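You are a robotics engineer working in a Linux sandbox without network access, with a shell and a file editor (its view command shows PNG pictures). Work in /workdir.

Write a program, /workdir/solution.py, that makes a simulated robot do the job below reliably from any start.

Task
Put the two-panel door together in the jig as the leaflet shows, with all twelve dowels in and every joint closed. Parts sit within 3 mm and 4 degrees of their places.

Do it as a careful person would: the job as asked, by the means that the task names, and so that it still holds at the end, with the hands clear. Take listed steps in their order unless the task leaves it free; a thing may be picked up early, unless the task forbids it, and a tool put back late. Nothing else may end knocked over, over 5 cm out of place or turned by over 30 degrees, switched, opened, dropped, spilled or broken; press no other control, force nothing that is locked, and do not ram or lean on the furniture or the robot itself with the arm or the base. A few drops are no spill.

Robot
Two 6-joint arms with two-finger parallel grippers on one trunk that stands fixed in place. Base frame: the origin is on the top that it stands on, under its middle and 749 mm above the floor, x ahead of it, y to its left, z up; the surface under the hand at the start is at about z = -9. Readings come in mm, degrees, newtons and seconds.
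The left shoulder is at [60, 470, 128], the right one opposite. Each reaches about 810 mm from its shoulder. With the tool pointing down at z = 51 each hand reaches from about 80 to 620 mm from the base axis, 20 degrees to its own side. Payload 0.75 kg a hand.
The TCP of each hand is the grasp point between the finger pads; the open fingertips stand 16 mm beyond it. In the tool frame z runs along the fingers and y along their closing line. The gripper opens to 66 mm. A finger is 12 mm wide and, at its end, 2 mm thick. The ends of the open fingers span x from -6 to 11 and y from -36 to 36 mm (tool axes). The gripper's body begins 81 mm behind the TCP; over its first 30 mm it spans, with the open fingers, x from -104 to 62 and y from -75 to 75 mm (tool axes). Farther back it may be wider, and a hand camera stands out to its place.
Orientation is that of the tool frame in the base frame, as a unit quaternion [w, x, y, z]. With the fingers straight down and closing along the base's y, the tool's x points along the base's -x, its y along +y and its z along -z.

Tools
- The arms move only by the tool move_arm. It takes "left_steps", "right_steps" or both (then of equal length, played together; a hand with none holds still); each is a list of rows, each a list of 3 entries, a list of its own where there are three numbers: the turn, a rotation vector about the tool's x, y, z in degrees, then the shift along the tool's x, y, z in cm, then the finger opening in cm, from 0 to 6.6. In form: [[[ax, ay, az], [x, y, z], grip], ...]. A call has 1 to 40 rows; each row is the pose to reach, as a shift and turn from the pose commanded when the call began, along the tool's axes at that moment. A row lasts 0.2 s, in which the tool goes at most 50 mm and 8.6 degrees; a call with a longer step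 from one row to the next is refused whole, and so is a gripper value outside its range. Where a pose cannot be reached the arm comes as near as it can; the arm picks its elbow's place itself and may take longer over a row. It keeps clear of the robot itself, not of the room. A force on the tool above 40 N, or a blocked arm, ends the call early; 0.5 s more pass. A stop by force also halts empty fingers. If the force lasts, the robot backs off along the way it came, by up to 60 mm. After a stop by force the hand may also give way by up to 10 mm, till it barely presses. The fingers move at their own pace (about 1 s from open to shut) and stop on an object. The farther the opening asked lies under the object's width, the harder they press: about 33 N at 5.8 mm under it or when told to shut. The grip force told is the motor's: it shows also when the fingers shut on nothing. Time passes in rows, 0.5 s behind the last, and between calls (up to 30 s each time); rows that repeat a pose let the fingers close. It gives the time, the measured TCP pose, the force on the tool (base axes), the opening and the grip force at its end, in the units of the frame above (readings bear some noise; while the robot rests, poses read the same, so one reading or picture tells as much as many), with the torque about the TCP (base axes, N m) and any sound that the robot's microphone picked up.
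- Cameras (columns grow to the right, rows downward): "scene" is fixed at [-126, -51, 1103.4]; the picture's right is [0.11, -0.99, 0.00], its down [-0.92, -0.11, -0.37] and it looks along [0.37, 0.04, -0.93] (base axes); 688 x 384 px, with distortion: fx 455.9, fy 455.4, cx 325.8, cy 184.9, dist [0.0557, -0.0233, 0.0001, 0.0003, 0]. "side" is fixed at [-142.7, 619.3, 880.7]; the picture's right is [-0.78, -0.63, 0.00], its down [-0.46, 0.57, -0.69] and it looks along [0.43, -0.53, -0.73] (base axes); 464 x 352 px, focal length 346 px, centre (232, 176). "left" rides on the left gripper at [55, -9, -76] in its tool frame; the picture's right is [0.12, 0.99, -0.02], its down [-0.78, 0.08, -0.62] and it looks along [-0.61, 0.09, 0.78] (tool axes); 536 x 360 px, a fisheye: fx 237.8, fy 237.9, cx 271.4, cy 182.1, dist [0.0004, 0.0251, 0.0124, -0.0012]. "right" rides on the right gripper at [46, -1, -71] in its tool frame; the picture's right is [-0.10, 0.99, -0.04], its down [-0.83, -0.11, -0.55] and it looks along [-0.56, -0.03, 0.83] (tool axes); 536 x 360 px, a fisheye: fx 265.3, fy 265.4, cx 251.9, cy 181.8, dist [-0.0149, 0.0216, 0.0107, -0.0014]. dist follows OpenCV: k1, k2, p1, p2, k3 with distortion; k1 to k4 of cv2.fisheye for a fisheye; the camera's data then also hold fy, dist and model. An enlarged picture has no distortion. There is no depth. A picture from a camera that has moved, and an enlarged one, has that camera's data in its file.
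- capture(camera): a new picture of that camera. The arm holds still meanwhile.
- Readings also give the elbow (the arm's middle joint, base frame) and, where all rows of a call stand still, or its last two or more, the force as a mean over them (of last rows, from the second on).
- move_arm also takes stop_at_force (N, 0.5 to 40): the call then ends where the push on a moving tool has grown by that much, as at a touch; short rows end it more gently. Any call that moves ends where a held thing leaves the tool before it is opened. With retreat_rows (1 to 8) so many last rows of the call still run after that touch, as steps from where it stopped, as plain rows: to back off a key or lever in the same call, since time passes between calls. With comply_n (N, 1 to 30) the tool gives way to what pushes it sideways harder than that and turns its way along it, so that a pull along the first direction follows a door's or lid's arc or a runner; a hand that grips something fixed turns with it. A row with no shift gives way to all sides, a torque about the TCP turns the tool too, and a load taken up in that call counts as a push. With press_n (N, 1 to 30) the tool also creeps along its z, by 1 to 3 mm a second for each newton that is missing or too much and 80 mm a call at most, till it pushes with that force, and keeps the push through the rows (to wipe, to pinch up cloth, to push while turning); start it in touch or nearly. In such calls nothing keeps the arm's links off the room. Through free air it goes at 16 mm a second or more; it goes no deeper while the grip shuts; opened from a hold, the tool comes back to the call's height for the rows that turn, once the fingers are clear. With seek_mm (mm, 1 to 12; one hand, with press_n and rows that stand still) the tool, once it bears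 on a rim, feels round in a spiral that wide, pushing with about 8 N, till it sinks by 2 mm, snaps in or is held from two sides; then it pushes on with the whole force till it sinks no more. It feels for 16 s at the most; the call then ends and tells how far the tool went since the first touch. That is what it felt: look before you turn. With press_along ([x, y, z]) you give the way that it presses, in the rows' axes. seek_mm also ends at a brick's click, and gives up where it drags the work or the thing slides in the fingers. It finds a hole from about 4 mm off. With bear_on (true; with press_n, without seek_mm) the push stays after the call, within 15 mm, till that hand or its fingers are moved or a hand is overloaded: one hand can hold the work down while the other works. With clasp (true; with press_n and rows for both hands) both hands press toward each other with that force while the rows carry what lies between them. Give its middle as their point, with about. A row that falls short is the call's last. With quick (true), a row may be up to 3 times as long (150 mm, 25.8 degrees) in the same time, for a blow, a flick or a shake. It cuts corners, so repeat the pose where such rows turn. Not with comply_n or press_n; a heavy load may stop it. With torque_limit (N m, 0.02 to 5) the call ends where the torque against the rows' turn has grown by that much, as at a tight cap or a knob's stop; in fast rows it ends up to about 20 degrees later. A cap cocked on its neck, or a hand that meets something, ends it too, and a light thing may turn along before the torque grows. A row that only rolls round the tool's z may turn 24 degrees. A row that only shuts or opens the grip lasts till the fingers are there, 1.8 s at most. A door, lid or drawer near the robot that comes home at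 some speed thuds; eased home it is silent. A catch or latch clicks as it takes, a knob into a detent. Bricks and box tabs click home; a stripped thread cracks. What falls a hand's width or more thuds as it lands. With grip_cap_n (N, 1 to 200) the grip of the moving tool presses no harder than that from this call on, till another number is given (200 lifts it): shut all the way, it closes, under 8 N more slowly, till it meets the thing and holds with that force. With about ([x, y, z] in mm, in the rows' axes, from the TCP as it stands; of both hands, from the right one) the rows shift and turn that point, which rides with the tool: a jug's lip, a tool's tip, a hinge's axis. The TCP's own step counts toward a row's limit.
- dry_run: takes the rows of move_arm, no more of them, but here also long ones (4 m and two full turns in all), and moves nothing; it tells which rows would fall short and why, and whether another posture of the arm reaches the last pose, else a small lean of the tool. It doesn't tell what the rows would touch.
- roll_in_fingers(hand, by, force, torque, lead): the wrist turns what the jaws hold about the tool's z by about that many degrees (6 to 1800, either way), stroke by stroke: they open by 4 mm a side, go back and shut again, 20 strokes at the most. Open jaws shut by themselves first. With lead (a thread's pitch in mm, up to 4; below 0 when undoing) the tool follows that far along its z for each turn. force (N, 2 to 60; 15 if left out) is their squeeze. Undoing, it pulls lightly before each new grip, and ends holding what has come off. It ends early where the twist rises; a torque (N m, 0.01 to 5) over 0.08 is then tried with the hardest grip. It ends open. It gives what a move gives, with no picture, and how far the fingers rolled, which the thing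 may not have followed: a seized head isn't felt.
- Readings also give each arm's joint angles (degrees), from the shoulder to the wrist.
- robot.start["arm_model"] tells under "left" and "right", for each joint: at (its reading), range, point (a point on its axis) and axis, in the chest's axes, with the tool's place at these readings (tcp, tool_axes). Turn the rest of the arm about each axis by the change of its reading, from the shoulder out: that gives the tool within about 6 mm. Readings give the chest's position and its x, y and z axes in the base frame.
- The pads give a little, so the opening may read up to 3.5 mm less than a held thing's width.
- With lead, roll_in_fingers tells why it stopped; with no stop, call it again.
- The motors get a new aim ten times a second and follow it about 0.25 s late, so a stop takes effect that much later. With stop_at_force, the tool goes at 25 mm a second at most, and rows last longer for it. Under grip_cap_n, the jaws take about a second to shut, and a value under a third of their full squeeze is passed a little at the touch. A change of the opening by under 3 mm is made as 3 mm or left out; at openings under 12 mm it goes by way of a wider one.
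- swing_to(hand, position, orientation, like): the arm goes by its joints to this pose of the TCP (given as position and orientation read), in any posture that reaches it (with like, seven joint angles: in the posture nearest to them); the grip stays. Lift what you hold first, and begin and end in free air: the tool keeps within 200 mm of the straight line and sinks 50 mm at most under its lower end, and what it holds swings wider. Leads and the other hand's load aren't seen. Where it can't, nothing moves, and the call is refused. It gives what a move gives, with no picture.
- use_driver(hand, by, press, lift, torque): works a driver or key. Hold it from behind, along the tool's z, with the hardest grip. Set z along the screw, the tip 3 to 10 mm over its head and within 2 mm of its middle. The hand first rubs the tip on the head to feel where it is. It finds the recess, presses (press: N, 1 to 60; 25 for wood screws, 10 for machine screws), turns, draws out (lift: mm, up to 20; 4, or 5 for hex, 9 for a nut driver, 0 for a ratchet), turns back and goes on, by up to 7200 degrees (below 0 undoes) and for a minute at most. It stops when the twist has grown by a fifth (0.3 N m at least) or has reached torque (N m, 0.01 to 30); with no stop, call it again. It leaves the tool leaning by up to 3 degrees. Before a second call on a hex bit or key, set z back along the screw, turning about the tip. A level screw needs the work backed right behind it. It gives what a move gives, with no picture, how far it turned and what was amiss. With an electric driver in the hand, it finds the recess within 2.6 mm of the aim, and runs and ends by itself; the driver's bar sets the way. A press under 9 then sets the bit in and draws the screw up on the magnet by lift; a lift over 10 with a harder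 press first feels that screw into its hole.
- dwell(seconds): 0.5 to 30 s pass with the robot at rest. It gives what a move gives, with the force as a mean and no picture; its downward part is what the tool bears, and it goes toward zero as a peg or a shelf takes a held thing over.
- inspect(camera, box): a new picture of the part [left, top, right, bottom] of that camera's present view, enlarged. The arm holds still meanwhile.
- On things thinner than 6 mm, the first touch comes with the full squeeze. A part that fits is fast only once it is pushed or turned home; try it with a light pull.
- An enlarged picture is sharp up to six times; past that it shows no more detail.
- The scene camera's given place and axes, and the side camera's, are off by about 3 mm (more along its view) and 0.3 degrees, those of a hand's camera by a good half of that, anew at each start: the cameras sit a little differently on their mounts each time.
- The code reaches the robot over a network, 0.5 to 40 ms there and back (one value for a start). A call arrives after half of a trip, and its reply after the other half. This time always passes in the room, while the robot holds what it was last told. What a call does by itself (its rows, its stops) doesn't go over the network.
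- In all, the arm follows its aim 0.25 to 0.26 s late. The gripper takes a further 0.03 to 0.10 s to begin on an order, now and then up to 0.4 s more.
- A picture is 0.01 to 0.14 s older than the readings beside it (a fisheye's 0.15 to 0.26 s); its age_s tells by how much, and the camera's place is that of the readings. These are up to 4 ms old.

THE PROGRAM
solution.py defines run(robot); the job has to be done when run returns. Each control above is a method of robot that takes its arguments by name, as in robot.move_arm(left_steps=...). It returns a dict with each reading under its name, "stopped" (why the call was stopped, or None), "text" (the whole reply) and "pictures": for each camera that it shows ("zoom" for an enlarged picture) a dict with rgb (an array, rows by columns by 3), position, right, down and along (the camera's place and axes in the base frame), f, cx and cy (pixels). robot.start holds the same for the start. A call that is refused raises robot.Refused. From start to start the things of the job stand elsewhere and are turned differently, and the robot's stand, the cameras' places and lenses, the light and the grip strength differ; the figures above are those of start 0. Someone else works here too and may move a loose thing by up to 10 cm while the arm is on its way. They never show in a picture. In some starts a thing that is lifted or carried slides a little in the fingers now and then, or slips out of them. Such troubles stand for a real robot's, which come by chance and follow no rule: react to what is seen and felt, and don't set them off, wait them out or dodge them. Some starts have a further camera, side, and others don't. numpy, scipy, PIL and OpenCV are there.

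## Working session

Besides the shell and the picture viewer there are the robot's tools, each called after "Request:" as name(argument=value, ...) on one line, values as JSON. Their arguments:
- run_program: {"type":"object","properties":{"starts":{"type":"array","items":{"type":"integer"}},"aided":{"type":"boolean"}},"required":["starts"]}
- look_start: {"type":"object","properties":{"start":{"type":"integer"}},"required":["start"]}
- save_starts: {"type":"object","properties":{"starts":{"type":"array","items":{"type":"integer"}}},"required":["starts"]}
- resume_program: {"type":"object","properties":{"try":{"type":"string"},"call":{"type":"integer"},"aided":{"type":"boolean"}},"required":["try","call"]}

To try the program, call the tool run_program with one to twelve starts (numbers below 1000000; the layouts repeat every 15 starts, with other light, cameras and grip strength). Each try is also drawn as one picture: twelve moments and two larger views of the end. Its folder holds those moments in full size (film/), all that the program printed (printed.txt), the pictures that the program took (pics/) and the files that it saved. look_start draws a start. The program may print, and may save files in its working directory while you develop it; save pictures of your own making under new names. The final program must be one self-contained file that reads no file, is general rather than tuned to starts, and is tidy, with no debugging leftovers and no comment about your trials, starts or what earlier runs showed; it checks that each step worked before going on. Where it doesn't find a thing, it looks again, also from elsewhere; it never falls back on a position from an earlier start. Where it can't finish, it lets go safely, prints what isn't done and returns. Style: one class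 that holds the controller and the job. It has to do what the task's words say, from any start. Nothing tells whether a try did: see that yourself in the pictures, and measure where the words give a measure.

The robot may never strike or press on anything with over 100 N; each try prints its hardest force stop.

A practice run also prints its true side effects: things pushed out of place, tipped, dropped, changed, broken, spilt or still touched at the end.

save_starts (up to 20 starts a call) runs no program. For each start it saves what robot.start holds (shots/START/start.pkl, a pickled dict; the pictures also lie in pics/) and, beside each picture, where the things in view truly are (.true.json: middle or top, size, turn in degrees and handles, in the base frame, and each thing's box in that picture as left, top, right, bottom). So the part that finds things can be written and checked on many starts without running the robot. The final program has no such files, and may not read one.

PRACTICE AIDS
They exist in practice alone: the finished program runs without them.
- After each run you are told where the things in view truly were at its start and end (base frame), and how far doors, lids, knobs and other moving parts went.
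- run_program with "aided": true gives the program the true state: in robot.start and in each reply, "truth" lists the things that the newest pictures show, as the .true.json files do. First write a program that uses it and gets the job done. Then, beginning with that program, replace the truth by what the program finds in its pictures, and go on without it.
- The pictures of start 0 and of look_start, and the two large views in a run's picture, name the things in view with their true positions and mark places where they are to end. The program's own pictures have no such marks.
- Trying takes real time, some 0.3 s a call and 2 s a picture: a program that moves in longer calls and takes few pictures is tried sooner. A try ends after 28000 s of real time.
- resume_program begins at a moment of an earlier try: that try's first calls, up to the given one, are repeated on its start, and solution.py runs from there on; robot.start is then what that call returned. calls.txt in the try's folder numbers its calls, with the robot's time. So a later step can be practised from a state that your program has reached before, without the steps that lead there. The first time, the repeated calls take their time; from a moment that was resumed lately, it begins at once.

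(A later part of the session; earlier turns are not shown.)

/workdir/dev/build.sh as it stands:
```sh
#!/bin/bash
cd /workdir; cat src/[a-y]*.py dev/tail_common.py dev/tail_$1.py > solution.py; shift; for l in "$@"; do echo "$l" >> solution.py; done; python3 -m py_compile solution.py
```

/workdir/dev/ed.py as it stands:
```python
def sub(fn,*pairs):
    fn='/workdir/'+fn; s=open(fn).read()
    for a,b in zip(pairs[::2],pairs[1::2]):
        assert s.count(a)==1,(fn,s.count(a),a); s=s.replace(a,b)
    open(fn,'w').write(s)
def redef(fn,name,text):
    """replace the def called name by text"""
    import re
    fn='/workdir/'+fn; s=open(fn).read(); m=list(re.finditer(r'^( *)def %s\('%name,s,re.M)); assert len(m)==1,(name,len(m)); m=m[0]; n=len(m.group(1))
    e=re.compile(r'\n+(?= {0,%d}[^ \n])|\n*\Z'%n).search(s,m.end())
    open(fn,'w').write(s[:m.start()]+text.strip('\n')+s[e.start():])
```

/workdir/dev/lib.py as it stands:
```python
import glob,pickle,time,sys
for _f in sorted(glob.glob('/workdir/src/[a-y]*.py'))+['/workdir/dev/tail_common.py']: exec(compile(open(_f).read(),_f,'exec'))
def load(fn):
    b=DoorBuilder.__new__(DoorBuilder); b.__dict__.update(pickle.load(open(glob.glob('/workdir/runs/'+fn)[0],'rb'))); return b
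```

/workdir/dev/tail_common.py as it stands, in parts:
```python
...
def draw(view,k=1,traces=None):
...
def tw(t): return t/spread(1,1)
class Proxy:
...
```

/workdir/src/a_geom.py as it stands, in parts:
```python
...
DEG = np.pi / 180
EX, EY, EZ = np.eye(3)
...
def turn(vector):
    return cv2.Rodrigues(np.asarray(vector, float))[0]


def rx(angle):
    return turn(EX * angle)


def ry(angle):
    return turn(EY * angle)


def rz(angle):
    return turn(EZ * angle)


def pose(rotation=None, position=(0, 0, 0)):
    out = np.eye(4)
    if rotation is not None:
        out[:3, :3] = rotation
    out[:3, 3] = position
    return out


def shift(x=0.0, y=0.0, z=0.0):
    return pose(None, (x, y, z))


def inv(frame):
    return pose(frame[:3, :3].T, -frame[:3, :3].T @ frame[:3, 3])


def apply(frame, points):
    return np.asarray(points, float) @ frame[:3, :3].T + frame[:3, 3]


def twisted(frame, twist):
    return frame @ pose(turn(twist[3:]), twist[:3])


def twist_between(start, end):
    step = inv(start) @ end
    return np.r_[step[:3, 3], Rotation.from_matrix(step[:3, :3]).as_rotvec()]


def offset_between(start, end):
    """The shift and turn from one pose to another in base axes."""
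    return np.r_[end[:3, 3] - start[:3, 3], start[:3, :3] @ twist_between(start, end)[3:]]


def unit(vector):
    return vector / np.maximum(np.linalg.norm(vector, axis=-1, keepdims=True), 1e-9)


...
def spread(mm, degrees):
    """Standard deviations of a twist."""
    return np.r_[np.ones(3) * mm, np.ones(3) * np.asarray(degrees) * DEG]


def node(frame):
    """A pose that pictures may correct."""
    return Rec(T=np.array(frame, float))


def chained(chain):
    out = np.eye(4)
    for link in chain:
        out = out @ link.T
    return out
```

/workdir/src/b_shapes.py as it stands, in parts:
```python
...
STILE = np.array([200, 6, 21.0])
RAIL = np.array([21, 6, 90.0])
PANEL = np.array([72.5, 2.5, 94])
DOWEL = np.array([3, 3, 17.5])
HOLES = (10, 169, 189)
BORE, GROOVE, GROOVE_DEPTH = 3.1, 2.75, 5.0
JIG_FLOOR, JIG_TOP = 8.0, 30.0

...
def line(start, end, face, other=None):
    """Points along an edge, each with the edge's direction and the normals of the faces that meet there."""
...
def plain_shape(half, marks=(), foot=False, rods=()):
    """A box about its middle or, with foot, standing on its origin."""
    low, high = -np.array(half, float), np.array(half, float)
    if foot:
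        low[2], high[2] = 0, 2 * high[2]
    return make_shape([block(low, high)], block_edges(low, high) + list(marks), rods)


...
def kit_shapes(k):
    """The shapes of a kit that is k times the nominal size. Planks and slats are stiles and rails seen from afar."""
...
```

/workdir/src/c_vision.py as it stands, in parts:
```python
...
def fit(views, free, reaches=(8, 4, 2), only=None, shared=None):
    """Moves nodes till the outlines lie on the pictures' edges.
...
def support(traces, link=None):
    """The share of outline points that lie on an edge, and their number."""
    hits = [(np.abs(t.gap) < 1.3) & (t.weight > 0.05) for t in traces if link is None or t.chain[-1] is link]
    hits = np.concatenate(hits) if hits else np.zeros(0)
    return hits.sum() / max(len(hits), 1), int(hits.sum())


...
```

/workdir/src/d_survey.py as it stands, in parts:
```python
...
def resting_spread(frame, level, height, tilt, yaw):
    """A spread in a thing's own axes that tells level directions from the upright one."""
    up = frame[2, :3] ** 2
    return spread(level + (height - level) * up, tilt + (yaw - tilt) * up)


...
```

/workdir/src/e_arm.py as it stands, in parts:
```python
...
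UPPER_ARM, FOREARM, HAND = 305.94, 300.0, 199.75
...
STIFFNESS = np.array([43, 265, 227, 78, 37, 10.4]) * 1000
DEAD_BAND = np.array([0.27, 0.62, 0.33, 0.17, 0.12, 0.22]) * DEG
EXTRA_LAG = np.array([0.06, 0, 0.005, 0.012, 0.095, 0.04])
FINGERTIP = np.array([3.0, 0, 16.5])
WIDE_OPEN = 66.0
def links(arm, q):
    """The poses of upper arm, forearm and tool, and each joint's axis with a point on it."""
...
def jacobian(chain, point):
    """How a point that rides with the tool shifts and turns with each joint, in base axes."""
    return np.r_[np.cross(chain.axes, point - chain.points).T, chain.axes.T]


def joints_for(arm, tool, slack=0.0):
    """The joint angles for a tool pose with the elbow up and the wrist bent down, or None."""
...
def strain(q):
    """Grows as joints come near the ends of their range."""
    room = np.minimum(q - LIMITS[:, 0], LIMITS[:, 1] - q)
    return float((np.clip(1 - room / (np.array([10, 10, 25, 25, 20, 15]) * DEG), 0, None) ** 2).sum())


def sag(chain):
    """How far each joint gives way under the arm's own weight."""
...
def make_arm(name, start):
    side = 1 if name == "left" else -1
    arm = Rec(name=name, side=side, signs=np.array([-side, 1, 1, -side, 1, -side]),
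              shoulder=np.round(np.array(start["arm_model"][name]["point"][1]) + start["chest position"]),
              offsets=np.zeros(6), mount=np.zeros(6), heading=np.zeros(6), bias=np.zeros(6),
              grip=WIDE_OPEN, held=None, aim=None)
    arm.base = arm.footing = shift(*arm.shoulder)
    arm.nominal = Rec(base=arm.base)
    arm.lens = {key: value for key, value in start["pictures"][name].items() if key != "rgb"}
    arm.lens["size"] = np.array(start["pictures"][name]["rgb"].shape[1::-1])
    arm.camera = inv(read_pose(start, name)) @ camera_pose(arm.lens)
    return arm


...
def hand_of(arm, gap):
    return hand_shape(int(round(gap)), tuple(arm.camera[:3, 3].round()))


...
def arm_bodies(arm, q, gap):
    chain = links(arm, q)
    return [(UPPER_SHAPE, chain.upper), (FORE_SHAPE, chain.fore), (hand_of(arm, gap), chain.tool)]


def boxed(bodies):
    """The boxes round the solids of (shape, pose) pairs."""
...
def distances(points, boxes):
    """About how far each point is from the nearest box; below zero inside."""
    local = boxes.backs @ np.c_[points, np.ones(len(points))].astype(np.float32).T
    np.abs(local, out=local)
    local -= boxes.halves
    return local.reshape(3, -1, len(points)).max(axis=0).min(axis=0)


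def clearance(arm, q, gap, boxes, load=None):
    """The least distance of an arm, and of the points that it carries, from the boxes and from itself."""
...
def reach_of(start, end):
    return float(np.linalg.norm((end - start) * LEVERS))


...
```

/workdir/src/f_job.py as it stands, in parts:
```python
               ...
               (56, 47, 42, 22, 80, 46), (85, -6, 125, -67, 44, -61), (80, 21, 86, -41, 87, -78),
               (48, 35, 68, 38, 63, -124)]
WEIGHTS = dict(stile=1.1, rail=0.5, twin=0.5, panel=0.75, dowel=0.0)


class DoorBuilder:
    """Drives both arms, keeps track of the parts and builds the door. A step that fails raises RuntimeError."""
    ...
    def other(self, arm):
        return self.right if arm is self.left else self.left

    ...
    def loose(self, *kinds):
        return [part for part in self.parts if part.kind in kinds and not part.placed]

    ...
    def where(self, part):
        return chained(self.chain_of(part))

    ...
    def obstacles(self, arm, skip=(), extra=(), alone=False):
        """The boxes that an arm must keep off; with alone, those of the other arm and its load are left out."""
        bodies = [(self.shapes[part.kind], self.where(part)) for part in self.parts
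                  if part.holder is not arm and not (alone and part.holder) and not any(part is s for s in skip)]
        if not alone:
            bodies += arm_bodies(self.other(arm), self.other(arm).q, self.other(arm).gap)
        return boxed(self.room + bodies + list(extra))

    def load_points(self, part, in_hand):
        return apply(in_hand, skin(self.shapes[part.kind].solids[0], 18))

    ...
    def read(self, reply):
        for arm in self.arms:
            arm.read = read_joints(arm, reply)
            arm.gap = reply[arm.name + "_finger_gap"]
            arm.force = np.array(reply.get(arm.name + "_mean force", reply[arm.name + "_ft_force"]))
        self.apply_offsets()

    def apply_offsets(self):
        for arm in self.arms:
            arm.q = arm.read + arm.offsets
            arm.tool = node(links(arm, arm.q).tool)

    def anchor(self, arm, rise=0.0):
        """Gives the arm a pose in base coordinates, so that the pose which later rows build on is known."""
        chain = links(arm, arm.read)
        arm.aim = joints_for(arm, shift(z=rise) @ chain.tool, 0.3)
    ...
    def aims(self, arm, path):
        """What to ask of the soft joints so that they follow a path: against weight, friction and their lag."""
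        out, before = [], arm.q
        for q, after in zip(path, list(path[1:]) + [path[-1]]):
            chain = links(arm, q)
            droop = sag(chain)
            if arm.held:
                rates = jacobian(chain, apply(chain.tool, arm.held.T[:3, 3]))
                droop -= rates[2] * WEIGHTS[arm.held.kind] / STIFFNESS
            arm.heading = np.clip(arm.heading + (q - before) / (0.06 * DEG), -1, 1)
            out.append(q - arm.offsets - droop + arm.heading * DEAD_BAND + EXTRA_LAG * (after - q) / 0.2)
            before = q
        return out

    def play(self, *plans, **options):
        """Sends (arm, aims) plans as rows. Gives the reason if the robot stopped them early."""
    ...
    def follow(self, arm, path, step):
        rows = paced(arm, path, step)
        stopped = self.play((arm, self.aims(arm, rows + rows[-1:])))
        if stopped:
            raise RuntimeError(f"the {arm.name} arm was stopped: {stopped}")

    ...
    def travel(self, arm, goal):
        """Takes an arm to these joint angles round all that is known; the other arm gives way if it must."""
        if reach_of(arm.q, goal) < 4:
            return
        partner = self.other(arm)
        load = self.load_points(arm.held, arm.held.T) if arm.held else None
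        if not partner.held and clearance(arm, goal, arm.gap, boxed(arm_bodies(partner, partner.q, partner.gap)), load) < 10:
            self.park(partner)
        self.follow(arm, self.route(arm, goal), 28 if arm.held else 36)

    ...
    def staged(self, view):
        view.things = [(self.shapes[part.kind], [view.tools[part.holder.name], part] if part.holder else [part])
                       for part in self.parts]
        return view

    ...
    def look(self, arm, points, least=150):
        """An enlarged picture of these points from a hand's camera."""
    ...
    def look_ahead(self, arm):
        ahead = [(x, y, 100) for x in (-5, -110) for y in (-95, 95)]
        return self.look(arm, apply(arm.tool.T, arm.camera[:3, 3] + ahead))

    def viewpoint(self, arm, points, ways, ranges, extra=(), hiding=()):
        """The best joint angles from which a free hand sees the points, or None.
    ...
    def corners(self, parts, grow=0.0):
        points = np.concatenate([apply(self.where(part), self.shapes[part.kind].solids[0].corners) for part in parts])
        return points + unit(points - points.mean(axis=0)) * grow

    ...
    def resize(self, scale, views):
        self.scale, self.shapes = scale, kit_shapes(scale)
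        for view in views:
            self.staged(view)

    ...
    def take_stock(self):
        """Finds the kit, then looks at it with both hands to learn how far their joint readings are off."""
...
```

```bash
cd /workdir && cat > src/e_grasps.py <<'E'
# ---------------------------------------------------------------- ways to hold the parts

HALF_TURNS = [pose(turn(axis * np.pi)) for axis in (0 * EX, EX, EY, EZ)]
SYMMETRIES = dict(stile=HALF_TURNS[::3], rail=HALF_TURNS[:2], twin=HALF_TURNS, panel=HALF_TURNS,
                  dowel=[flip @ pose(rz(k * np.pi / 6)) for flip in HALF_TURNS[:2] for k in range(12)])

# Closing axis, axis of the face that the fingers come over, places along it, most tilt, depth, cost.
RAIL_FANS = [(0, 1, (0, 30, 55, 75), 60, 11.3, 0.3), (1, 2, (0,), 60, 26, 0.0), (1, 0, (0, 40), 15, 24, 0.3)]
FANS = dict(stile=[(2, 1, (0, 30, 60, 90), 30, 11.3, 0.3), (1, 2, (0, 30, 60), 30, 25, 0.0)],
            rail=RAIL_FANS, twin=RAIL_FANS,
            panel=[(1, 2, (0, 25), 60, 26, 0.0), (1, 0, (0, 50), 30, 26, 0.3)],
            dowel=[(1, 2, (0,), 45, 13.5, 0.0), (1, 0, (10,), 0, 5.6, 1.0)])


def grasp_fan(kind, half, k):
    """Poses of the tool in a part's frame, one of each set that the part's symmetry makes alike."""
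    found = {}
    for closing, facing, places, most, depth, cost in FANS[kind]:
        along = np.eye(3)[3 - closing - facing]
        for flip, side, way, place, tilt in itertools.product(*[(1, -1)] * 3, places, np.arange(-most, most + 1, 15) * DEG):
            across, outward = np.eye(3)[closing] * flip, np.eye(3)[facing] * side
            axes = np.c_[np.cross(outward, across), across, -outward] @ ry(tilt)
            tip = outward * (half[facing] - depth * k + 5.5 * abs(np.sin(tilt))) + along * way * place * k
            pad = tip + along * (along @ axes[:, 2]) * 4
            tool = pose(axes, pad - axes @ FINGERTIP)
            key = min(tuple(((twin @ tool).ravel() + 0.00123).round(1)) for twin in SYMMETRIES[kind])
            price = cost + 0.7 * tilt ** 2 + (place / 70) ** 2 * WEIGHTS[kind] ** 2
            found.setdefault(key, Rec(T=tool, width=2 * half[closing], cost=price))
    return list(found.values())


def opened(width):
    """How far the fingers stand open before and after they hold something this wide."""
    return min(width * 1.1 + 11, WIDE_OPEN)


def hands_apart(arm, grasp, partner, other_grasp):
    """The room between two hands that hold the same part, also as either of them draws back."""
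    hands = [(hand_of(a, opened(g.width)), g.T) for a, g in ((arm, grasp), (partner, other_grasp))]
    least = np.inf
    for (hand, frame), obstacle in (hands, hands[::-1]):
        boxes = boxed([obstacle])
        for back in (0, 30):
            least = min(least, (distances(apply(frame @ shift(z=-back), hand.points), boxes) - 2 * hand.pads).min())
            if least < 0:
                return least
    return least


def meeting_poses(left_tool, right_tool):
    """Poses of a part between the arms at which each wrist is on its own side; the tools are in the part's frame."""
    wrists = [apply(tool, -HAND * EZ) for tool in (left_tool, right_tool)]
    middle = (left_tool[:3, 3] + right_tool[:3, 3]) / 2
    across = unit(wrists[0] - wrists[1])
    ahead = unit(np.cross(across, wrists[0] - middle + 5 * left_tool[:3, 0]))
    back = inv(pose(np.c_[ahead, across, np.cross(ahead, across)], middle))
    return [pose(ry(swing), (x, 0, z)) @ back for swing in np.arange(12) * np.pi / 6
            for x in (230, 300) for z in (220, 300, 380)]


E
python3 - <<'E'
exec(open('/workdir/dev/ed.py').read())
sub('src/f_job.py','''WEIGHTS = dict(stile=1.1, rail=0.5, twin=0.5, panel=0.75, dowel=0.0)
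''','',
'''            out.append(q - arm.offsets - droop + arm.heading''','''            out.append(q - arm.offsets - droop + arm.bias + arm.heading''',
'''        partner = self.other(arm)
        load = self.load_points(arm.held, arm.held.T) if arm.held else None
        if not partner.held''','''        partner, arm.base, arm.bias = self.other(arm), arm.footing, np.zeros(6)
        self.apply_offsets()
        load = self.load_points(arm.held, arm.held.T) if arm.held else None
        if not partner.held''')
sub('src/b_shapes.py','''HOLES = (10''','''HALVES = dict(stile=STILE, rail=RAIL, twin=RAIL, panel=PANEL, dowel=DOWEL)
WEIGHTS = dict(stile=1.1, rail=0.5, twin=0.5, panel=0.75, dowel=0.0)
HOLES = (10''',
'''JIG_FLOOR, JIG_TOP''','''HOLE_DEPTH = 18.0
JIG_FLOOR, JIG_TOP''')
E
cat > src/g_plan.py <<'E'

    # ------------------------------------------------------------ choosing grasps

    def grasps(self, arm, kind):
        half = HALVES[kind] * self.scale
        boxes, out = boxed([(plain_shape(half), np.eye(4))]), []
        for grasp in grasp_fan(kind, half, self.scale):
            hand = hand_of(arm, grasp.width)
            if distances(apply(grasp.T, hand.points[hand.pads > 0]), boxes).min() > 9:
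                out.append(grasp)
        return out

    @staticmethod
    def cheapest(arm, tools, gap, rise, boxes):
        """Of these tool poses, the cost and index of the one that is best come down to from rise above."""
        options = []
        for index, tool in enumerate(tools):
            ends = [joints_for(arm, shift(z=height) @ tool) for height in (0, rise)]
            if ends[0] is not None and ends[1] is not None and reach_of(*ends) < 100 + 3 * rise:
                options.append((max(strain(q) for q in ends) + 0.02 * (ends[0][3:] ** 2).sum(), index, ends))
        best = (np.inf, 0)
        for cost, index, (low, high) in sorted(options, key=lambda option: option[0]):
            room = np.inf
            for share in (0, 0.3, 1):
                if room > 1 and cost < best[0]:
                    room = min(room, clearance(arm, low + (high - low) * share, gap, boxes))
            if 1 < room < np.inf:
                best = min(best, (cost + 2 / room, index))
        return best

    def set_down(self, arm, kind, grasp, seat, boxes):
        """The cost of setting a part into its seat with this grasp, and the symmetry to use."""
        tools = [seat.mate.T @ seat.T @ twin @ grasp.T for twin in SYMMETRIES[kind]]
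        cost, index = self.cheapest(arm, tools, opened(grasp.width), seat.depth + HOVER, boxes)
        return cost + 2 * grasp.cost, SYMMETRIES[kind][index]

    def meeting(self, part, holds):
        """The cost and pose of the best place to pass a part between two (arm, grasp) holds."""
        holds = sorted(holds, key=lambda hold: hold[0].name)
        options = []
        for frame in meeting_poses(*[grasp.T for _, grasp in holds]):
            angles = [joints_for(arm, frame @ grasp.T @ shift(z=-back)) for arm, grasp in holds for back in (0, STANDOFF)]
            if all(q is not None for q in angles) and max(reach_of(*angles[:2]), reach_of(*angles[2:])) < 200:
                wrists = sum(0.02 * (q[3:] ** 2).sum() for q in angles[::2])
                options.append((sum(strain(q) for q in angles) / 2 + wrists + frame[2, 3] / 1000, frame, angles))
        boxes = self.obstacles(holds[0][0], skip=[part], alone=True)
        for cost, frame, angles in sorted(options, key=lambda option: option[0])[:25]:
            if all(clearance(arm, q, opened(grasp.width), boxes, self.load_points(part, inv(grasp.T))) > 18
                   for (arm, grasp), q in zip(holds, angles[::2])):
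                return cost, frame
        return np.inf, None

    def relays(self, part, starts, goals):
        """Ways to pass a part from a start hold to a goal hold of the other arm, the cheap ones first."""
        pairs = [(start.cost + goal.cost, start, goal) for start in starts for goal in goals if start.arm is not goal.arm]
        for cost, start, goal in sorted(pairs, key=lambda pair: pair[0])[:150]:
            takes = [Rec(T=twin @ goal.grasp.T, width=goal.grasp.width) for twin in SYMMETRIES[part.kind]]
            takes = [take for take in takes if take.T[:3, 2] @ start.grasp.T[:3, 2] < 0.6]
            for take in sorted(takes, key=lambda take: take.T[:3, 2] @ start.grasp.T[:3, 2]
                               + 0.3 * abs(take.T[:3, 1] @ start.grasp.T[:3, 1]))[:4]:
                room = hands_apart(start.arm, start.grasp, goal.arm, take)
                if room > (2 if part.kind == "dowel" else 10):
                    effort, frame = self.meeting(part, [(start.arm, start.grasp), (goal.arm, take)])
                    if frame is not None:
                        yield Rec(cost=cost + effort + 2 + 5 / (room + 5), start=start, take=take, frame=frame)

    def plan(self, part, seat):
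        """The next move that brings a part nearer to its seat: a hold to start from and, maybe, a hand-over."""
        starts, goals, spares, plans = [], [], [], []
        for arm in self.arms:
            boxes = self.obstacles(arm, skip=[part], alone=True)
            for grasp in self.grasps(arm, part.kind):
                spares.append(Rec(arm=arm, grasp=grasp, cost=grasp.cost + 10))
                goals.append(Rec(arm=arm, grasp=grasp, cost=self.set_down(arm, part.kind, grasp, seat, boxes)[0]))
                if not part.holder:
                    tools = [part.T @ twin @ grasp.T for twin in SYMMETRIES[part.kind]]
                    tools = [tool for tool in tools if tool[2, 2] < -0.4]
                    cost, index = self.cheapest(arm, tools, opened(grasp.width), STANDOFF, boxes)
                    if cost < np.inf:
                        hold = Rec(T=inv(part.T) @ tools[index], width=grasp.width)
                        starts.append(Rec(arm=arm, grasp=hold, cost=cost + grasp.cost))
                        plans.append(Rec(cost=starts[-1].cost + goals[-1].cost, start=starts[-1], take=None))
            if part.holder is arm:
                starts.append(Rec(arm=arm, grasp=Rec(T=inv(part.T), width=part.width, cost=0), cost=0))
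                plans.append(Rec(cost=self.set_down(arm, part.kind, starts[0].grasp, seat, boxes)[0], start=starts[0], take=None))
        goals = [goal for goal in goals if goal.cost < np.inf]
        plans = [plan for plan in plans if plan.cost < np.inf]
        if not plans or min(plan.cost for plan in plans) > 3:
            plans += itertools.islice(self.relays(part, starts, goals), 6)
        if not plans and goals:
            plans += itertools.islice(self.relays(part, starts, spares), 6)
        if not plans:
            raise RuntimeError(f"no grasp gets the {part.kind} to its place")
        return min(plans, key=lambda plan: plan.cost)

    def seats(self):
        """The leaflet's steps. Each seat has a pose on its mate and the depth to which the part goes in."""
        k = self.scale

        def seat(kind, mate, depth, x, z, rotation=None):
            return Rec(kind=kind, mate=mate, depth=depth * k, T=pose(rotation, (x * k, 0, z * k)), part=None)

        bottom = seat("stile", self.jig, JIG_TOP - JIG_FLOOR, 0, JIG_FLOOR + STILE[2])
        yield bottom
        sunk = DOWEL[2] - HOLE_DEPTH
        for x in (HOLES[0], -HOLES[0], HOLES[1], HOLES[2], -HOLES[1], -HOLES[2]):
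            yield seat("dowel", bottom.part, HOLE_DEPTH, x, STILE[2] + sunk)
        proud, outer, middle = DOWEL[2] + sunk, np.mean(HOLES[1:]), STILE[2] + RAIL[2]
        rails = [seat("twin", bottom.part, proud, 0, middle), seat("rail", bottom.part, proud, -outer, middle),
                 seat("rail", bottom.part, proud, outer, middle, rz(np.pi))]
        yield from rails
        for side in (1, -1):
            yield seat("panel", bottom.part, 2 * RAIL[2] + GROOVE_DEPTH, side * outer / 2, STILE[2] - GROOVE_DEPTH + PANEL[2])
        for rail, side in itertools.product(rails, (1, -1)):
            yield seat("dowel", rail.part, HOLE_DEPTH, side * HOLES[0], RAIL[2] + sunk)
        yield seat("stile", bottom.part, proud, 0, 2 * middle, rx(np.pi))
E
python3 - <<'E'
exec(open('/workdir/dev/ed.py').read())
sub('src/f_job.py','''               (48, 35, 68, 38, 63, -124)]
''','''               (48, 35, 68, 38, 63, -124)]
STANDOFF = 45.0
HOVER = 14.0
''')
E
cat > dev/p1.py <<'E'
exec(open('/workdir/dev/lib.py').read())
def gs(g): return 'p%s z%s y%s'%(apply(g.T,FINGERTIP).round().astype(int),g.T[:3,2].round(1),g.T[:3,1].round().astype(int))
b=load(sys.argv[1])
for seat in b.seats():
    t0=time.time(); part=b.loose(seat.kind)[-1 if seat.kind=='dowel' else 0]; out=[]
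    try:
      for i in range(4):
        pl=b.plan(part,seat)
        if not part.holder:
            arm,g=pl.start.arm,pl.start.grasp; out.append('%.1f pick %s %s'%(pl.cost,arm.name[0],gs(g)))
        elif pl.take:
            arm,g=b.other(part.holder),pl.take; part.holder.held=None; out.append('pass %s at %s'%(gs(g),pl.frame[:3,3].round()))
        else:
            arm=part.holder; c,S=b.set_down(arm,part.kind,pl.start.grasp,seat,b.obstacles(arm,alone=True)); T=seat.mate.T@seat.T@S@pl.start.grasp.T
            out.append('put %.1f %s'%(c,(joints_for(arm,T)/DEG).round().astype(int))); break
        part.holder=arm; arm.held=part; part.T=inv(g.T); part.width=g.width
    except RuntimeError as e: out.append(str(e))
    print(seat.kind,int(seat.T[0,3]),'%.0fs'%(time.time()-t0),' '.join(' | '.join(out).split()))
    if part.holder: part.holder.held=None
    part.holder=None; part.T=seat.mate.T@seat.T; part.placed=True; seat.part=part
E
python3 dev/p1.py '013_start0/ck*'
```

```text
Traceback (most recent call last):
  File "/workdir/dev/p1.py", line 1, in <module>
    exec(open('/workdir/dev/lib.py').read())
    ~~~~^^^^^^^^^^^^^^^^^^^^^^^^^^^^^^^^^^^^
  File "<string>", line 2, in <module>
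  File "/workdir/src/g_plan.py", line 4
    def grasps(self, arm, kind):
IndentationError: unexpected indent
```

```bash
cd /workdir && cat > dev/lib.py <<'E'
import glob,pickle,time,sys,os
_src=''.join(open(_f).read() for _f in sorted(glob.glob('/workdir/src/[a-y]*.py'))+['/workdir/dev/tail_common.py'])
open('/tmp/all_%d.py'%os.getpid(),'w').write(_src); exec(compile(_src,'/tmp/all_%d.py'%os.getpid(),'exec'))
def load(fn):
    b=DoorBuilder.__new__(DoorBuilder); b.__dict__.update(pickle.load(open(glob.glob('/workdir/runs/'+fn)[0],'rb'))); return b
E
python3 dev/p1.py '013_start0/ck*'
```

```text
stile 0 0s no grasp gets the stile to its place
dowel 9 0s 0.9 pick r p[0 0 4] z[-0. 0. -1.] y[1 1 0] | put 0.6 [61 38 66 0 76 4]
dowel -9 0s 0.9 pick r p[0 0 4] z[-0. 0. -1.] y[1 1 0] | put 0.6 [60 34 72 0 73 4]
dowel 157 0s 1.6 pick r p[-2 -1 6] z[-0.4 -0.2 -0.9] y[ 0 -1 0] | put 0.6 [68 47 54 -7 50 15]
dowel 176 0s 1.8 pick r p[-2 0 6] z[-0.5 0. -0.9] y[0 1 0] | put 0.9 [ 63 53 44 14 56 152]
dowel -157 0s 1.1 pick r p[-1 0 5] z[-0.3 0. -1. ] y[0 1 0] | put 0.6 [50 22 95 -1 78 -5]
dowel -176 0s 0.9 pick r p[0 0 4] z[-0. 0. -1.] y[1 1 0] | put 0.6 [ 48 10 112 0 58 -8]
twin 0 1s 1.4 pick l p[ 0 -5 0] z[ 0. -1. 0.] y[1 0 0] | put 0.3 [ -86 43 85 95 83 -128]
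rail -166 1s 3.1 pick l p[ 0 -5 0] z[ 0. -1. -0.] y[-1 0 0] | pass p[ 0 0 60] z[ 0. 0. -1.] y[0 1 0] at [229. 26. 193.] | put 0.1 [ 49 2 93 0 85 -37]
rail 166 0s 1.4 pick l p[ 0 -4 1] z[ 0. -1. 0.3] y[1 0 0] | put 0.1 [-80 14 126 91 70 41]
panel 83 0s 2.6 pick r p[20 0 67] z[-0.7 0. -0.7] y[0 1 0] | put 0.7 [ 55 15 87 33 42 131]
panel -83 0s 0.9 pick r p[ 2 0 66] z[ 0.5 0. -0.9] y[0 1 0] | put 0.1 [ 47 0 101 22 58 -48]
dowel 9 0s 1.3 pick r p[0 1 5] z[ 0. 0.3 -1. ] y[1 0 0] | put 0.8 [ 57 23 61 7 84 151]
dowel -9 0s 1.2 pick r p[-1 0 5] z[-0.3 0. -1. ] y[ 0 -1 0] | put 0.7 [ 57 20 65 8 83 -29]
dowel 9 0s 1.2 pick r p[0 1 5] z[ 0. 0.3 -1. ] y[1 0 0] | put 0.7 [ 41 0 93 15 84 104]
dowel -9 0s 1.0 pick r p[0 0 4] z[-0. 0. -1.] y[1 1 0] | put 0.7 [48 1 90 0 89 -8]
dowel 9 0s 3.3 pick r p[-3 0 8] z[-0.7 0. -0.7] y[ 0 -1 0] | put 0.7 [ 60 35 50 22 55 -31]
dowel -9 0s 3.2 pick r p[-3 0 8] z[-0.7 0. -0.7] y[ 0 -1 0] | put 1.5 [ 61 41 40 20 59 -29]
stile 0 0s no grasp gets the stile to its place
```

```bash
cd /workdir && cat > /tmp/d.py <<'E'
exec(open('/workdir/dev/lib.py').read())
b=load('013_start0/ck*'); seat=next(b.seats()); part=b.loose('stile')[0]
def gs(g): return 'p%s z%s y%s'%(apply(g.T,FINGERTIP).round().astype(int),g.T[:3,2].round(1),g.T[:3,1].round().astype(int))
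def relays(part,starts,goals):
    print(len(starts),len(goals))
    pairs = [(s.cost + g.cost, s, g) for s in starts for g in goals if s.arm is not g.arm]
    n=0
    for i,(c,s,g) in enumerate(sorted(pairs,key=lambda p:p[0])[:1500]):
        r=[hands_apart(s.arm,s.grasp,g.arm,Rec(T=S@g.grasp.T,width=g.grasp.width)) for S in SYMMETRIES['stile']]
        if max(r)>5 and n<8: n+=1; print(i,round(c,2),gs(s.grasp),gs(g.grasp),np.array(r))
    return []
b.relays=relays
try: b.plan(part,seat)
except RuntimeError: pass
E
python3 /tmp/d.py | head -9
```

```text
111 50
141 2.06 p[-27  -4   0] z[ 0.3 -1.   0. ] y[ 0  0 -1] p[28  0 -4] z[ 0.  0. -1.] y[0 1 0] [  8.34 -10.77]
182 2.13 p[-28  -5   0] z[ 0. -1.  0.] y[ 0  0 -1] p[-27   0  -2] z[ 0.3  0.  -1. ] y[0 1 0] [-11.74   7.61]
189 2.14 p[-27  -4   0] z[ 0.3 -1.   0. ] y[ 0  0 -1] p[-27   0  -2] z[ 0.3  0.  -1. ] y[0 1 0] [-11.36  14.92]
194 2.14 p[-28  -5   0] z[ 0. -1.  0.] y[0 0 1] p[-27   0  -2] z[ 0.3  0.  -1. ] y[0 1 0] [-11.99   8.64]
207 2.17 p[-27  -4   0] z[ 0.3 -1.   0. ] y[0 0 1] p[-28   0  -4] z[ 0.  0. -1.] y[0 1 0] [-10.77   7.25]
210 2.17 p[-27  -4   0] z[ 0.3 -1.   0. ] y[0 0 1] p[28  0 -4] z[ 0.  0. -1.] y[0 1 0] [ 10.11 -10.77]
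226 2.19 p[-55  -4   0] z[ 0.3 -1.   0. ] y[ 0  0 -1] p[ 0  0 -4] z[ 0.  0. -1.] y[0 1 0] [8.34 3.51]
227 2.19 p[-27  -4   0] z[ 0.3 -1.   0. ] y[0 0 1] p[-2  0 -1] z[-0.5  0.  -0.9] y[0 1 0] [  7.13 -12.52]
```

```bash
cd /workdir && python3 - <<'E'
exec(open('/workdir/dev/ed.py').read())
sub('src/g_plan.py','pair[0])[:150]','pair[0])[:3000]')
redef('src/f_job.py','apply_offsets','''
    def apply_offsets(self):
        for arm in self.arms:
            arm.q = arm.read + arm.offsets
            tool = links(arm, arm.q).tool
            if arm.tool is None or np.abs(twist_between(arm.tool.T, tool) / spread(0.12, 0.07)).max() > 1:
                arm.tool = node(tool)
''')
sub('src/e_arm.py','held=None, aim=None)','held=None, aim=None, tool=None)')
redef('src/f_job.py','aims','''
    def aims(self, arm, path, push=0.0):
        """What to ask of the soft joints so that they follow a path against weight and friction, and push down."""
        out, before = [], arm.q
        point, weight = (arm.held.T[:3, 3], WEIGHTS[arm.held.kind]) if arm.held else (FINGERTIP, 0.0)
        for q, after in zip(path, list(path[1:]) + [path[-1]]):
            chain = links(arm, q)
            droop = sag(chain) + jacobian(chain, apply(chain.tool, point))[2] * (push - weight) / STIFFNESS
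            arm.heading = np.clip(arm.heading + (q - before) / (0.06 * DEG), -1, 1)
            out.append(q - arm.offsets - droop + arm.bias + arm.heading * DEAD_BAND + EXTRA_LAG * (after - q) / 0.2)
            before = q
        return list(np.linspace(arm.aim, out[0], int(reach_of(arm.aim, out[0]) / 25) + 2)[1:-1]) + out
''')
E
cat > src/h_work.py <<'E'

    # ------------------------------------------------------------ fine moves

    @staticmethod
    def joints(arm, tool):
        q = joints_for(arm, tool, 7 * DEG)
        if q is None:
            raise RuntimeError(f"the {arm.name} hand cannot reach its aim")
        return q

    def glide(self, arm, tool, step=12):
        """Moves the tool along a straight line."""
        twist = twist_between(arm.tool.T, tool)
        shares = np.linspace(0, 1, int(np.linalg.norm(twist[:3]) / 10) + 2)[1:]
        self.follow(arm, [arm.q] + [self.joints(arm, twisted(arm.tool.T, twist * share)) for share in shares], step)

    def nudge(self, arm, tool, points, tolerance):
        """Corrects the resting arm till these points of the tool's frame are within the tolerance of their aim."""
        goal = self.joints(arm, tool)
        for attempt in range(12):
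            error = (apply(arm.tool.T, points) - apply(tool, points)) * [1, 1, 0.5]
            if np.linalg.norm(error, axis=-1).max() < tolerance * (1 + 0.1 * attempt):
                return
            arm.bias = np.clip(arm.bias + 0.3 * (goal - arm.q), -0.6 * DEG, 0.6 * DEG)
            self.play((arm, self.aims(arm, [goal])))

    def drive(self, arm, tool, most):
        """Moves the tool straight up or down to a pose, with as much force as it takes. Gives the way that is left."""
        way, force = np.sign(tool[2, 3] - arm.tool.T[2, 3]), 2.0
        left = abs(tool[2, 3] - arm.tool.T[2, 3])
        while left > 0.5 and force <= most:
            rows = [self.joints(arm, shift(z=way * (min(left, 4) * share - left)) @ tool) for share in (0.5, 1)]
            stopped = self.play((arm, self.aims(arm, rows, -way * force)))
            before, left = left, (tool[2, 3] - arm.tool.T[2, 3]) * way
            self.note("drive", arm, force, left, tool)
            if stopped:
                break
            force += 5 * (before - left < 1.5)
        return left

    def relax(self, arm):
        self.play((arm, self.aims(arm, [arm.q])))

    def set_grip(self, arm, gap):
        if gap != arm.grip:
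            arm.grip = gap
            self.play((arm, [arm.aim] * 2))

    # ------------------------------------------------------------ measuring

    def measure(self, views, free, reaches=(16, 8, 4, 2)):
        """Fits parts to the views, and with them the small errors that the arms have just here."""
        tools = {id(view.chain[0]): (view.chain[0], spread(0.5, 0.1)) for view in views}
        tools.update({id(arm.tool): (arm.tool, spread(0.5, 0.1)) for arm in self.arms if arm.held})
        result = fit([self.staged(view) for view in views], list(tools.values()) + free, reaches)
        for arm in self.arms:
            arm.base = arm.tool.T @ inv(links(arm, arm.q).tool) @ arm.base
        return result

    def watch(self, arm, points, before, extra):
        """Looks at points with the free hand, across the earlier lines of sight."""
        middle, ways = points.mean(axis=0), []
        sights = [unit(chained(view.chain)[:3, 3] - middle) for view in before]
        for bearing, rise in itertools.product(range(0, 360, 15), (12, 25, 40)):
            way = rz(bearing * DEG) @ ry(-rise * DEG) @ EX
            alike = max([0.0] + [abs(way @ sight) for sight in sights])
            ways.append((way, ((rise - 22) / 30) ** 2 + 3 * alike ** 4 + 1.5 * (way @ self.jig.T[:3, 0]) ** 8))
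        q = self.viewpoint(arm, points, ways, (150, 220, 300, 400), extra)
        if q is None:
            return []
        self.set_grip(arm, WIDE_OPEN)
        self.travel(arm, q)
        return [self.look(arm, points, 90)]

    # ------------------------------------------------------------ taking and passing parts

    def around(self, middle, half):
        return middle + (np.array(list(itertools.product((-1, 1), repeat=3))) * half) @ self.jig.T[:3, :3].T

    def close_on(self, arm, part, grasp):
        """Moves the open fingers from their standoff onto a part and shuts them."""
        tool = self.where(part) @ grasp.T
        self.nudge(arm, arm.tool.T @ inv(arm.tool.T) @ tool, FINGERTIP, 0.8 if part.kind == "dowel" else 1.2)
        self.set_grip(arm, 0.0)
        self.note("closed", arm, part, grasp)
        if not grasp.width - 4 < arm.gap < grasp.width + 2:
            raise RuntimeError(f"the {part.kind} is not in the fingers")

    def adopt(self, arm, part, frame):
        """Counts a part as held; the pads have centred and squared it."""
        in_hand = inv(arm.tool.T) @ frame
        across = in_hand[1, :3] * [1, 1, 0] if part.kind == "dowel" else np.round(in_hand[1, :3])
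        in_hand = pose(turn(np.cross(in_hand[:3, :3] @ unit(across), EY))) @ in_hand
        in_hand[1, 3] = 0
        if part.holder:
            part.holder.held = None
        part.T, part.holder, arm.held = in_hand, arm, part

    def pick(self, arm, part, grasp):
        self.set_grip(arm, opened(grasp.width))
        self.travel(arm, self.joints(arm, shift(z=STANDOFF) @ part.T @ grasp.T))
        spot = self.around(apply(part.T @ grasp.T, FINGERTIP), 22)
        view = self.look(arm, spot, 110) if part.kind == "dowel" else self.look_ahead(arm)
        result = self.measure([view], [(part, resting_spread(part.T, 2, 0.7, 1.5, 1))])
        self.note("pick", result, [view], part)
        self.glide(arm, shift(z=16) @ part.T @ grasp.T)
        self.glide(arm, part.T @ grasp.T, 6)
        self.close_on(arm, part, grasp)
        part.width = grasp.width
        self.adopt(arm, part, part.T)
        start = arm.tool.T
        if part.kind == "dowel" and self.drive(arm, shift(z=16) @ start, 35) > 3:
            raise RuntimeError("the dowel does not come out")
        self.glide(arm, shift(z=STANDOFF) @ start, 10)

    def hand_over(self, part, take, frame):
        giver, taker = part.holder, self.other(part.holder)
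        self.travel(giver, self.joints(giver, frame @ inv(part.T)))
        self.set_grip(taker, opened(take.width))
        self.travel(taker, self.joints(taker, self.where(part) @ take.T @ shift(z=-STANDOFF)))
        views = [self.look(arm, self.corners([part], 15), 110) if part.kind == "dowel" else self.look_ahead(arm) for arm in self.arms]
        result = self.measure(views, [(part, spread([2, 0.5, 2], [1, 3, 1]))])
        self.note("pass", result, views, part)
        self.glide(taker, self.where(part) @ take.T @ shift(z=-30))
        self.glide(taker, self.where(part) @ take.T, 8)
        frame = self.where(part)
        self.close_on(taker, part, take)
        self.adopt(taker, part, frame)
        self.set_grip(giver, opened(part.width))
        part.width = take.width
        self.glide(giver, giver.tool.T @ shift(z=-STANDOFF))

    # ------------------------------------------------------------ fitting parts

    def put(self, part, seat):
        arm, helper = part.holder, self.other(part.holder)
        twin = self.set_down(arm, part.kind, Rec(T=inv(part.T), width=part.width, cost=0), seat, self.obstacles(arm, alone=True))[1]
        part.T = part.T @ inv(twin)
        home = seat.mate.T @ seat.T

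        def tool(height):
            return shift(z=height) @ seat.mate.T @ seat.T @ inv(part.T)

        self.travel(arm, self.joints(arm, tool(seat.depth + HOVER)))
        half = HALVES[part.kind] * self.scale
        mouth = home[:3, 3] + EZ * (seat.depth - half[2])
        ends = [mouth + home[:3, 0] * side * half[0] * 0.9 for side in (-1, 1)]
        path = arm_bodies(arm, self.joints(arm, tool(0)), arm.gap)
        views = [self.look(arm, self.around(mouth + EZ * 12, 22), 110) if part.kind == "dowel" else self.look_ahead(arm)]
        if part.kind == "stile":
            spots = [self.around(end + EZ * 5, [45, 10, 30]) for end in ends]
        else:
            spots = [self.around(mouth + EZ * 10, [half[0] + 15, 10, 25])] * (1 if part.kind == "dowel" else 2)
        for spot in spots:
            views += self.watch(helper, spot, views, path)
        result = self.measure(views, [(part, spread([2, 0.5, 2], [1, 3, 1]))])
        self.note("put", result, views, part)
        points = apply(part.T @ inv(home), np.array(ends) - EZ * seat.depth)
        self.glide(arm, tool(seat.depth + 3), 5)
        self.nudge(arm, tool(seat.depth + 3), points, 0.5)
        self.note("hover", arm, helper, spots[-1], tool(seat.depth + 3))
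        left = self.drive(arm, tool(-3), 25)
        self.relax(arm)
        self.note("down", arm, helper, spots[-1], tool(0))
        part.T, part.holder, arm.held = self.where(part), None, None
        self.set_grip(arm, opened(part.width))
        self.glide(arm, shift(z=STANDOFF) @ arm.tool.T)
        views = [self.look(arm, self.around(mouth + EZ * 12, 22), 110) if part.kind == "dowel" else self.look_ahead(arm), self.look(helper, spots[-1], 90)]
        result = self.measure(views, [(part, spread([1, 1, 2], 1))])
        self.note("placed", result, views, part, home)
        part.placed, seat.part = True, part

    def install(self, seat):
        part = self.loose(seat.kind)[-1 if seat.kind == "dowel" else 0]
        for _ in range(6):
            plan = self.plan(part, seat)
            if not part.holder:
                self.pick(plan.start.arm, part, plan.start.grasp)
            elif plan.take:
                self.hand_over(part, plan.take, plan.frame)
            else:
                return self.put(part, seat)
            self.note("check")
E
cat > dev/tail_job.py <<'E'
RESUME=None; UNTIL=99
def one(x): return ' '.join(str(x).split())
class Dev(DoorBuilder):
    def save(s):
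        pickle.dump({k:v for k,v in s.__dict__.items() if k!='robot'},open('ck_%d.pkl'%s.robot.n,'wb'))
    def measure(s,views,free,*a,**k):
        s.before=[(e[0],e[0].T.copy()) for e in free]+[(v.chain[0],v.chain[0].T.copy()) for v in views]
        return DoorBuilder.measure(s,views,free,*a,**k)
    def note(s,tag,*a):
        n=s.robot.n
        if tag=='check': s.save(); print('#%d ck'%n)
        elif tag=='drive': print('  F%.0f left %.1f'%(a[1],a[2]),one(a[0].force.round()),one(tw(offset_between(a[3],a[0].tool.T))[[0,1,3,4,5]].round(1)))
        elif tag=='closed': print('#%d closed gap %.1f of %.1f'%(n,a[0].gap,a[2].width),s.robot.last[a[0].name+'_gripper_force'])
        elif tag in('hover','down'):
            cv2.imwrite('%04d_%s.jpg'%(n,tag),draw(s.look(a[1],a[2],90))); print('#%d'%n,tag,one(tw(offset_between(a[3],a[0].tool.T))))
        else:
            r,views,part=a[:3]; cv2.imwrite('%04d_%s.jpg'%(n,tag),np.hstack([cv2.resize(draw(v),(536,536)) for v in views]))
            print('#%d'%n,tag,part.kind,'sup %.2f/%d'%support(r.traces,part),'d',one(tw(twist_between(s.before[0][1],part.T)).round(1)),'cams',one(np.array([np.linalg.norm(twist_between(T,l.T)[:3]) for l,T in s.before[-len(views):]]).round(1)),one(tw(twist_between(a[3],part.T)).round(1)) if len(a)>3 else '')
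def run(robot):
    if RESUME:
        b=Dev.__new__(Dev); b.__dict__.update(pickle.load(open('/workdir/runs/%s/ck_%d.pkl'%RESUME,'rb'))); b.robot=Proxy(robot,RESUME[1]); b.shapes=kit_shapes(b.scale)
    else: b=Dev(Proxy(robot)); b.done=[]
    try:
        if not RESUME: b.take_stock(); b.note('check')
        for i,seat in enumerate(b.seats()):
            if i>=UNTIL: break
            if i<len(b.done): seat.part=b.done[i]; continue
            print('== %d %s t=%.0f'%(i,seat.kind,b.robot.t))
            b.install(seat); b.done.append(seat.part); b.note('check')
    except Exception: print(traceback.format_exc()[-700:])
E
dev/build.sh job UNTIL=3
```

```text
(no output)
```

Request:
run_program(starts=[1], aided=true)

```text
start 1: the program ran to its end; ended at 316 s after 181 calls; force stops 0; side effects: none; picture: runs/014_start1/film.png
truly, at the start (base frame, mm): door stile middle [377.0, 22.0, 8.0], turned -98.0 degrees; door stile middle [199.0, 49.0, 8.0], turned -95.0 degrees; single-grooved rail middle [321.0, 267.0, 13.0], turned -103.0 degrees; twin-grooved rail middle [316.0, 354.0, 13.0], turned -92.0 degrees; single-grooved rail middle [334.0, 436.0, 13.0], turned -111.0 degrees; door panel middle [331.0, -344.0, 93.0], turned -95.0 degrees; door panel middle [396.0, -349.0, 93.0], turned -95.0 degrees; fluted dowel middle [201.0, -262.0, 21.0], turned -95.0 degrees; fluted dowel middle [199.0, -290.0, 21.0], turned -95.0 degrees; fluted dowel middle [197.0, -318.0, 21.0], turned -95.0 degrees; fluted dowel middle [194.0, -346.0, 21.0], turned -95.0 degrees; fluted dowel middle [192.0, -374.0, 21.0], turned -95.0 degrees; fluted dowel middle [190.0, -402.0, 21.0], turned -95.0 degrees; fluted dowel middle [233.0, -265.0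, 21.0], turned -95.0 degrees; fluted dowel middle [231.0, -293.0, 21.0], turned -95.0 degrees; fluted dowel middle [228.0, -321.0, 21.0], turned -95.0 degrees
truly, at the end (base frame, mm): door stile middle [377.0, 22.0, 8.0], turned -98.0 degrees; door stile middle [295.0, 5.0, 27.0], turned 85.0 degrees; single-grooved rail middle [321.0, 267.0, 13.0], turned -103.0 degrees; twin-grooved rail middle [316.0, 354.0, 13.0], turned -92.0 degrees; single-grooved rail middle [334.0, 436.0, 13.0], turned -111.0 degrees; door panel middle [331.0, -344.0, 93.0], turned -95.0 degrees; door panel middle [396.0, -349.0, 93.0], turned -95.0 degrees; fluted dowel middle [296.0, 15.0, 54.0], turned -93.0 degrees; fluted dowel middle [199.0, -290.0, 21.0], turned -95.0 degrees; fluted dowel middle [197.0, -318.0, 21.0], turned -95.0 degrees; fluted dowel middle [194.0, -346.0, 21.0], turned -95.0 degrees; fluted dowel middle [294.0, -4.0, 51.0], turned -110.0 degrees; fluted dowel middle [231.0, -293.0, 21.0], turned -95.0 degrees; fluted dowel middle [228.0, -321.0, 21.0], turned -95.0 degrees; fluted dowel middle [226.0, -349.0, 21.0], turned -95.0 degrees; fluted dowel middle [224.0, -377.0, 21.0], turned -95.0 degrees
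4 -0.6 0.1 0.1 0.1]
  F17 left 3.1 [ 2. 3. 19.] [ 0.4 -0.6 0.1 0.1 0.1]
  F22 left 3.0 [ 3. 3. 23.] [ 0.4 -0.7 -0.1 -0.2 0.1]
#98 down [ 0.08 -0.52 -0.09 -0.11 -0.16 0.08]
#103 placed stile sup 0.99/365 d [ 0. 0.2 0.3 0.1 -0. -0.1] cams [0.2 0.2] [-0.5 0.1 0.2 -0.1 0.1 -0.1]
#103 ck
== 1 dowel t=233
#106 pick dowel sup 1.00/19 d [-0.1 -0.6 -0. 0. -0.3 -0. ] cams [1.2] 
#110 closed gap 4.1 of 5.6 25.6
  F2 left 10.6 [-1. -1. -4.] [ 0.3 0.2 0. -0. -0. ]
  F2 left 4.8 [-1. 0. -4.] [ 0.2 0.4 0.2 -0.1 -0. ]
  F2 left -1.3 [ 0. -0. -2.] [ 0.4 0.7 0.3 -0.2 0. ]
#114 ck
#118 put dowel sup 0.74/31 d [ 0.8 -0.4 -0.5 -0.8 0. -0. ] cams [0.5 0.8] 
#125 hover [-0.19 -0.56 0.06 -0.12 0.12 0.24]
  F2 left 17.9 [-3. -6. 2.] [-0.2 0.5 -0.1 0.1 0.3]
  F2 left 18.0 [1. 5. 8.] [ 0.3 0.5 0.3 -0.2 0.2]
  F7 left 14.3 [2. 3. 9.] [ 0.4 -0.1 0.2 -0.2 0.2]
  F7 left 13.8 [-1. -1. 12.] [ 0.5 -0.1 0.4 0.1 0. ]
  F12 left 10.4 [-0. -1. 15.] [ 0.6 -0.1 0.2 0.1 0. ]
  F12 left 8.1 [ 2. 3. 16.] [0.7 0.3 0.2 0.1 0. ]
  F12 left 4.9 [ 2. 3. 16.] [0.9 0.4 0.2 0. 0. ]
  F12 left 2.4 [ 1. 2. 16.] [0.7 0.5 0.1 0.1 0. ]
  F12 left 2.2 [ 1. 2. 11.] [ 0.5 0.5 0.5 -0.3 0.2]
  F17 left -2.4 [ 2. 2. 17.] [ 0.3 -0.1 -0.1 -0. 0.2]
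#137 down [ 0.25 -0.14 -5.38 -0.11 -0.02 0.16]
#142 placed dowel sup 0.79/23 d [ 0.1 0.3 2.9 0.3 -0.1 -0. ] cams [0.9 0.7] [-0.1 0. -2.5 0.3 -0. 0.1]
#142 ck
== 2 dowel t=275
#144 pick dowel sup 0.82/14 d [-0.1 0.1 0.1 0.1 -0.2 0. ] cams [1.] 
#148 closed gap 4.1 of 5.6 25.3
  F2 left 10.2 [ 0. 2. -3.] [ 0.1 0.7 0.2 -0.2 -0. ]
  F2 left 5.7 [-0. -0. -3.] [-0.1 0.2 0.2 -0.3 0.4]
  F2 left 1.5 [ 1. 0. -3.] [ 0.3 -0.3 0.1 0. 0. ]
  F2 left -1.6 [ 1. 0. -2.] [ 1.2 0.2 0.2 -0.1 -0.1]
#153 ck
#157 put dowel sup 0.88/38 d [ 0.3 -0.3 -0.6 0.3 -0.2 -0. ] cams [1.3 1.1] 
#164 hover [ 0.06 -0.1 -1.17 -0.06 0.06 -0.15]
  F2 left 18.8 [1. 2. 2.] [ 1.2 0.1 0.2 -0.4 -0.1]
  F2 left 18.6 [-1. -3. 5.] [ 1. -0. 0.2 -0.3 -0.1]
  F7 left 14.1 [-1. -5. 7.] [ 0.4 0.4 -0. -0.2 -0.1]
  F7 left 13.0 [ 1. 1. 13.] [ 0.6 0.4 0.1 -0.1 -0.1]
  F12 left 9.8 [ 2. 4. 15.] [ 1. 1.1 0.3 -0.2 -0.1]
  F12 left 7.7 [ 2. 3. 15.] [ 1.1 0.9 0.4 -0.2 -0.1]
  F12 left 4.5 [-0. -1. 14.] [ 0.8 0.9 0.2 -0. -0.2]
  F12 left 1.0 [ 4. 4. 16.] [ 1.1 0.6 0.3 -0.2 -0.1]
  F12 left 1.0 [ 2. 0. 14.] [ 1.1 0.6 0.3 -0.2 -0.1]
  F17 left -1.2 [ 1. 1. 16.] [ 0.7 0.3 -0. -0. -0.2]
#176 down [ 0.51 0.34 -4.22 -0.07 0.03 -0.16]
#181 placed dowel sup 0.73/22 d [-0. 0.5 1. 0.3 1.1 0. ] cams [1. 0.8] [ 0.3 0.1 -3.2 0.4 1.2 -0.2]
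#181 ck
```

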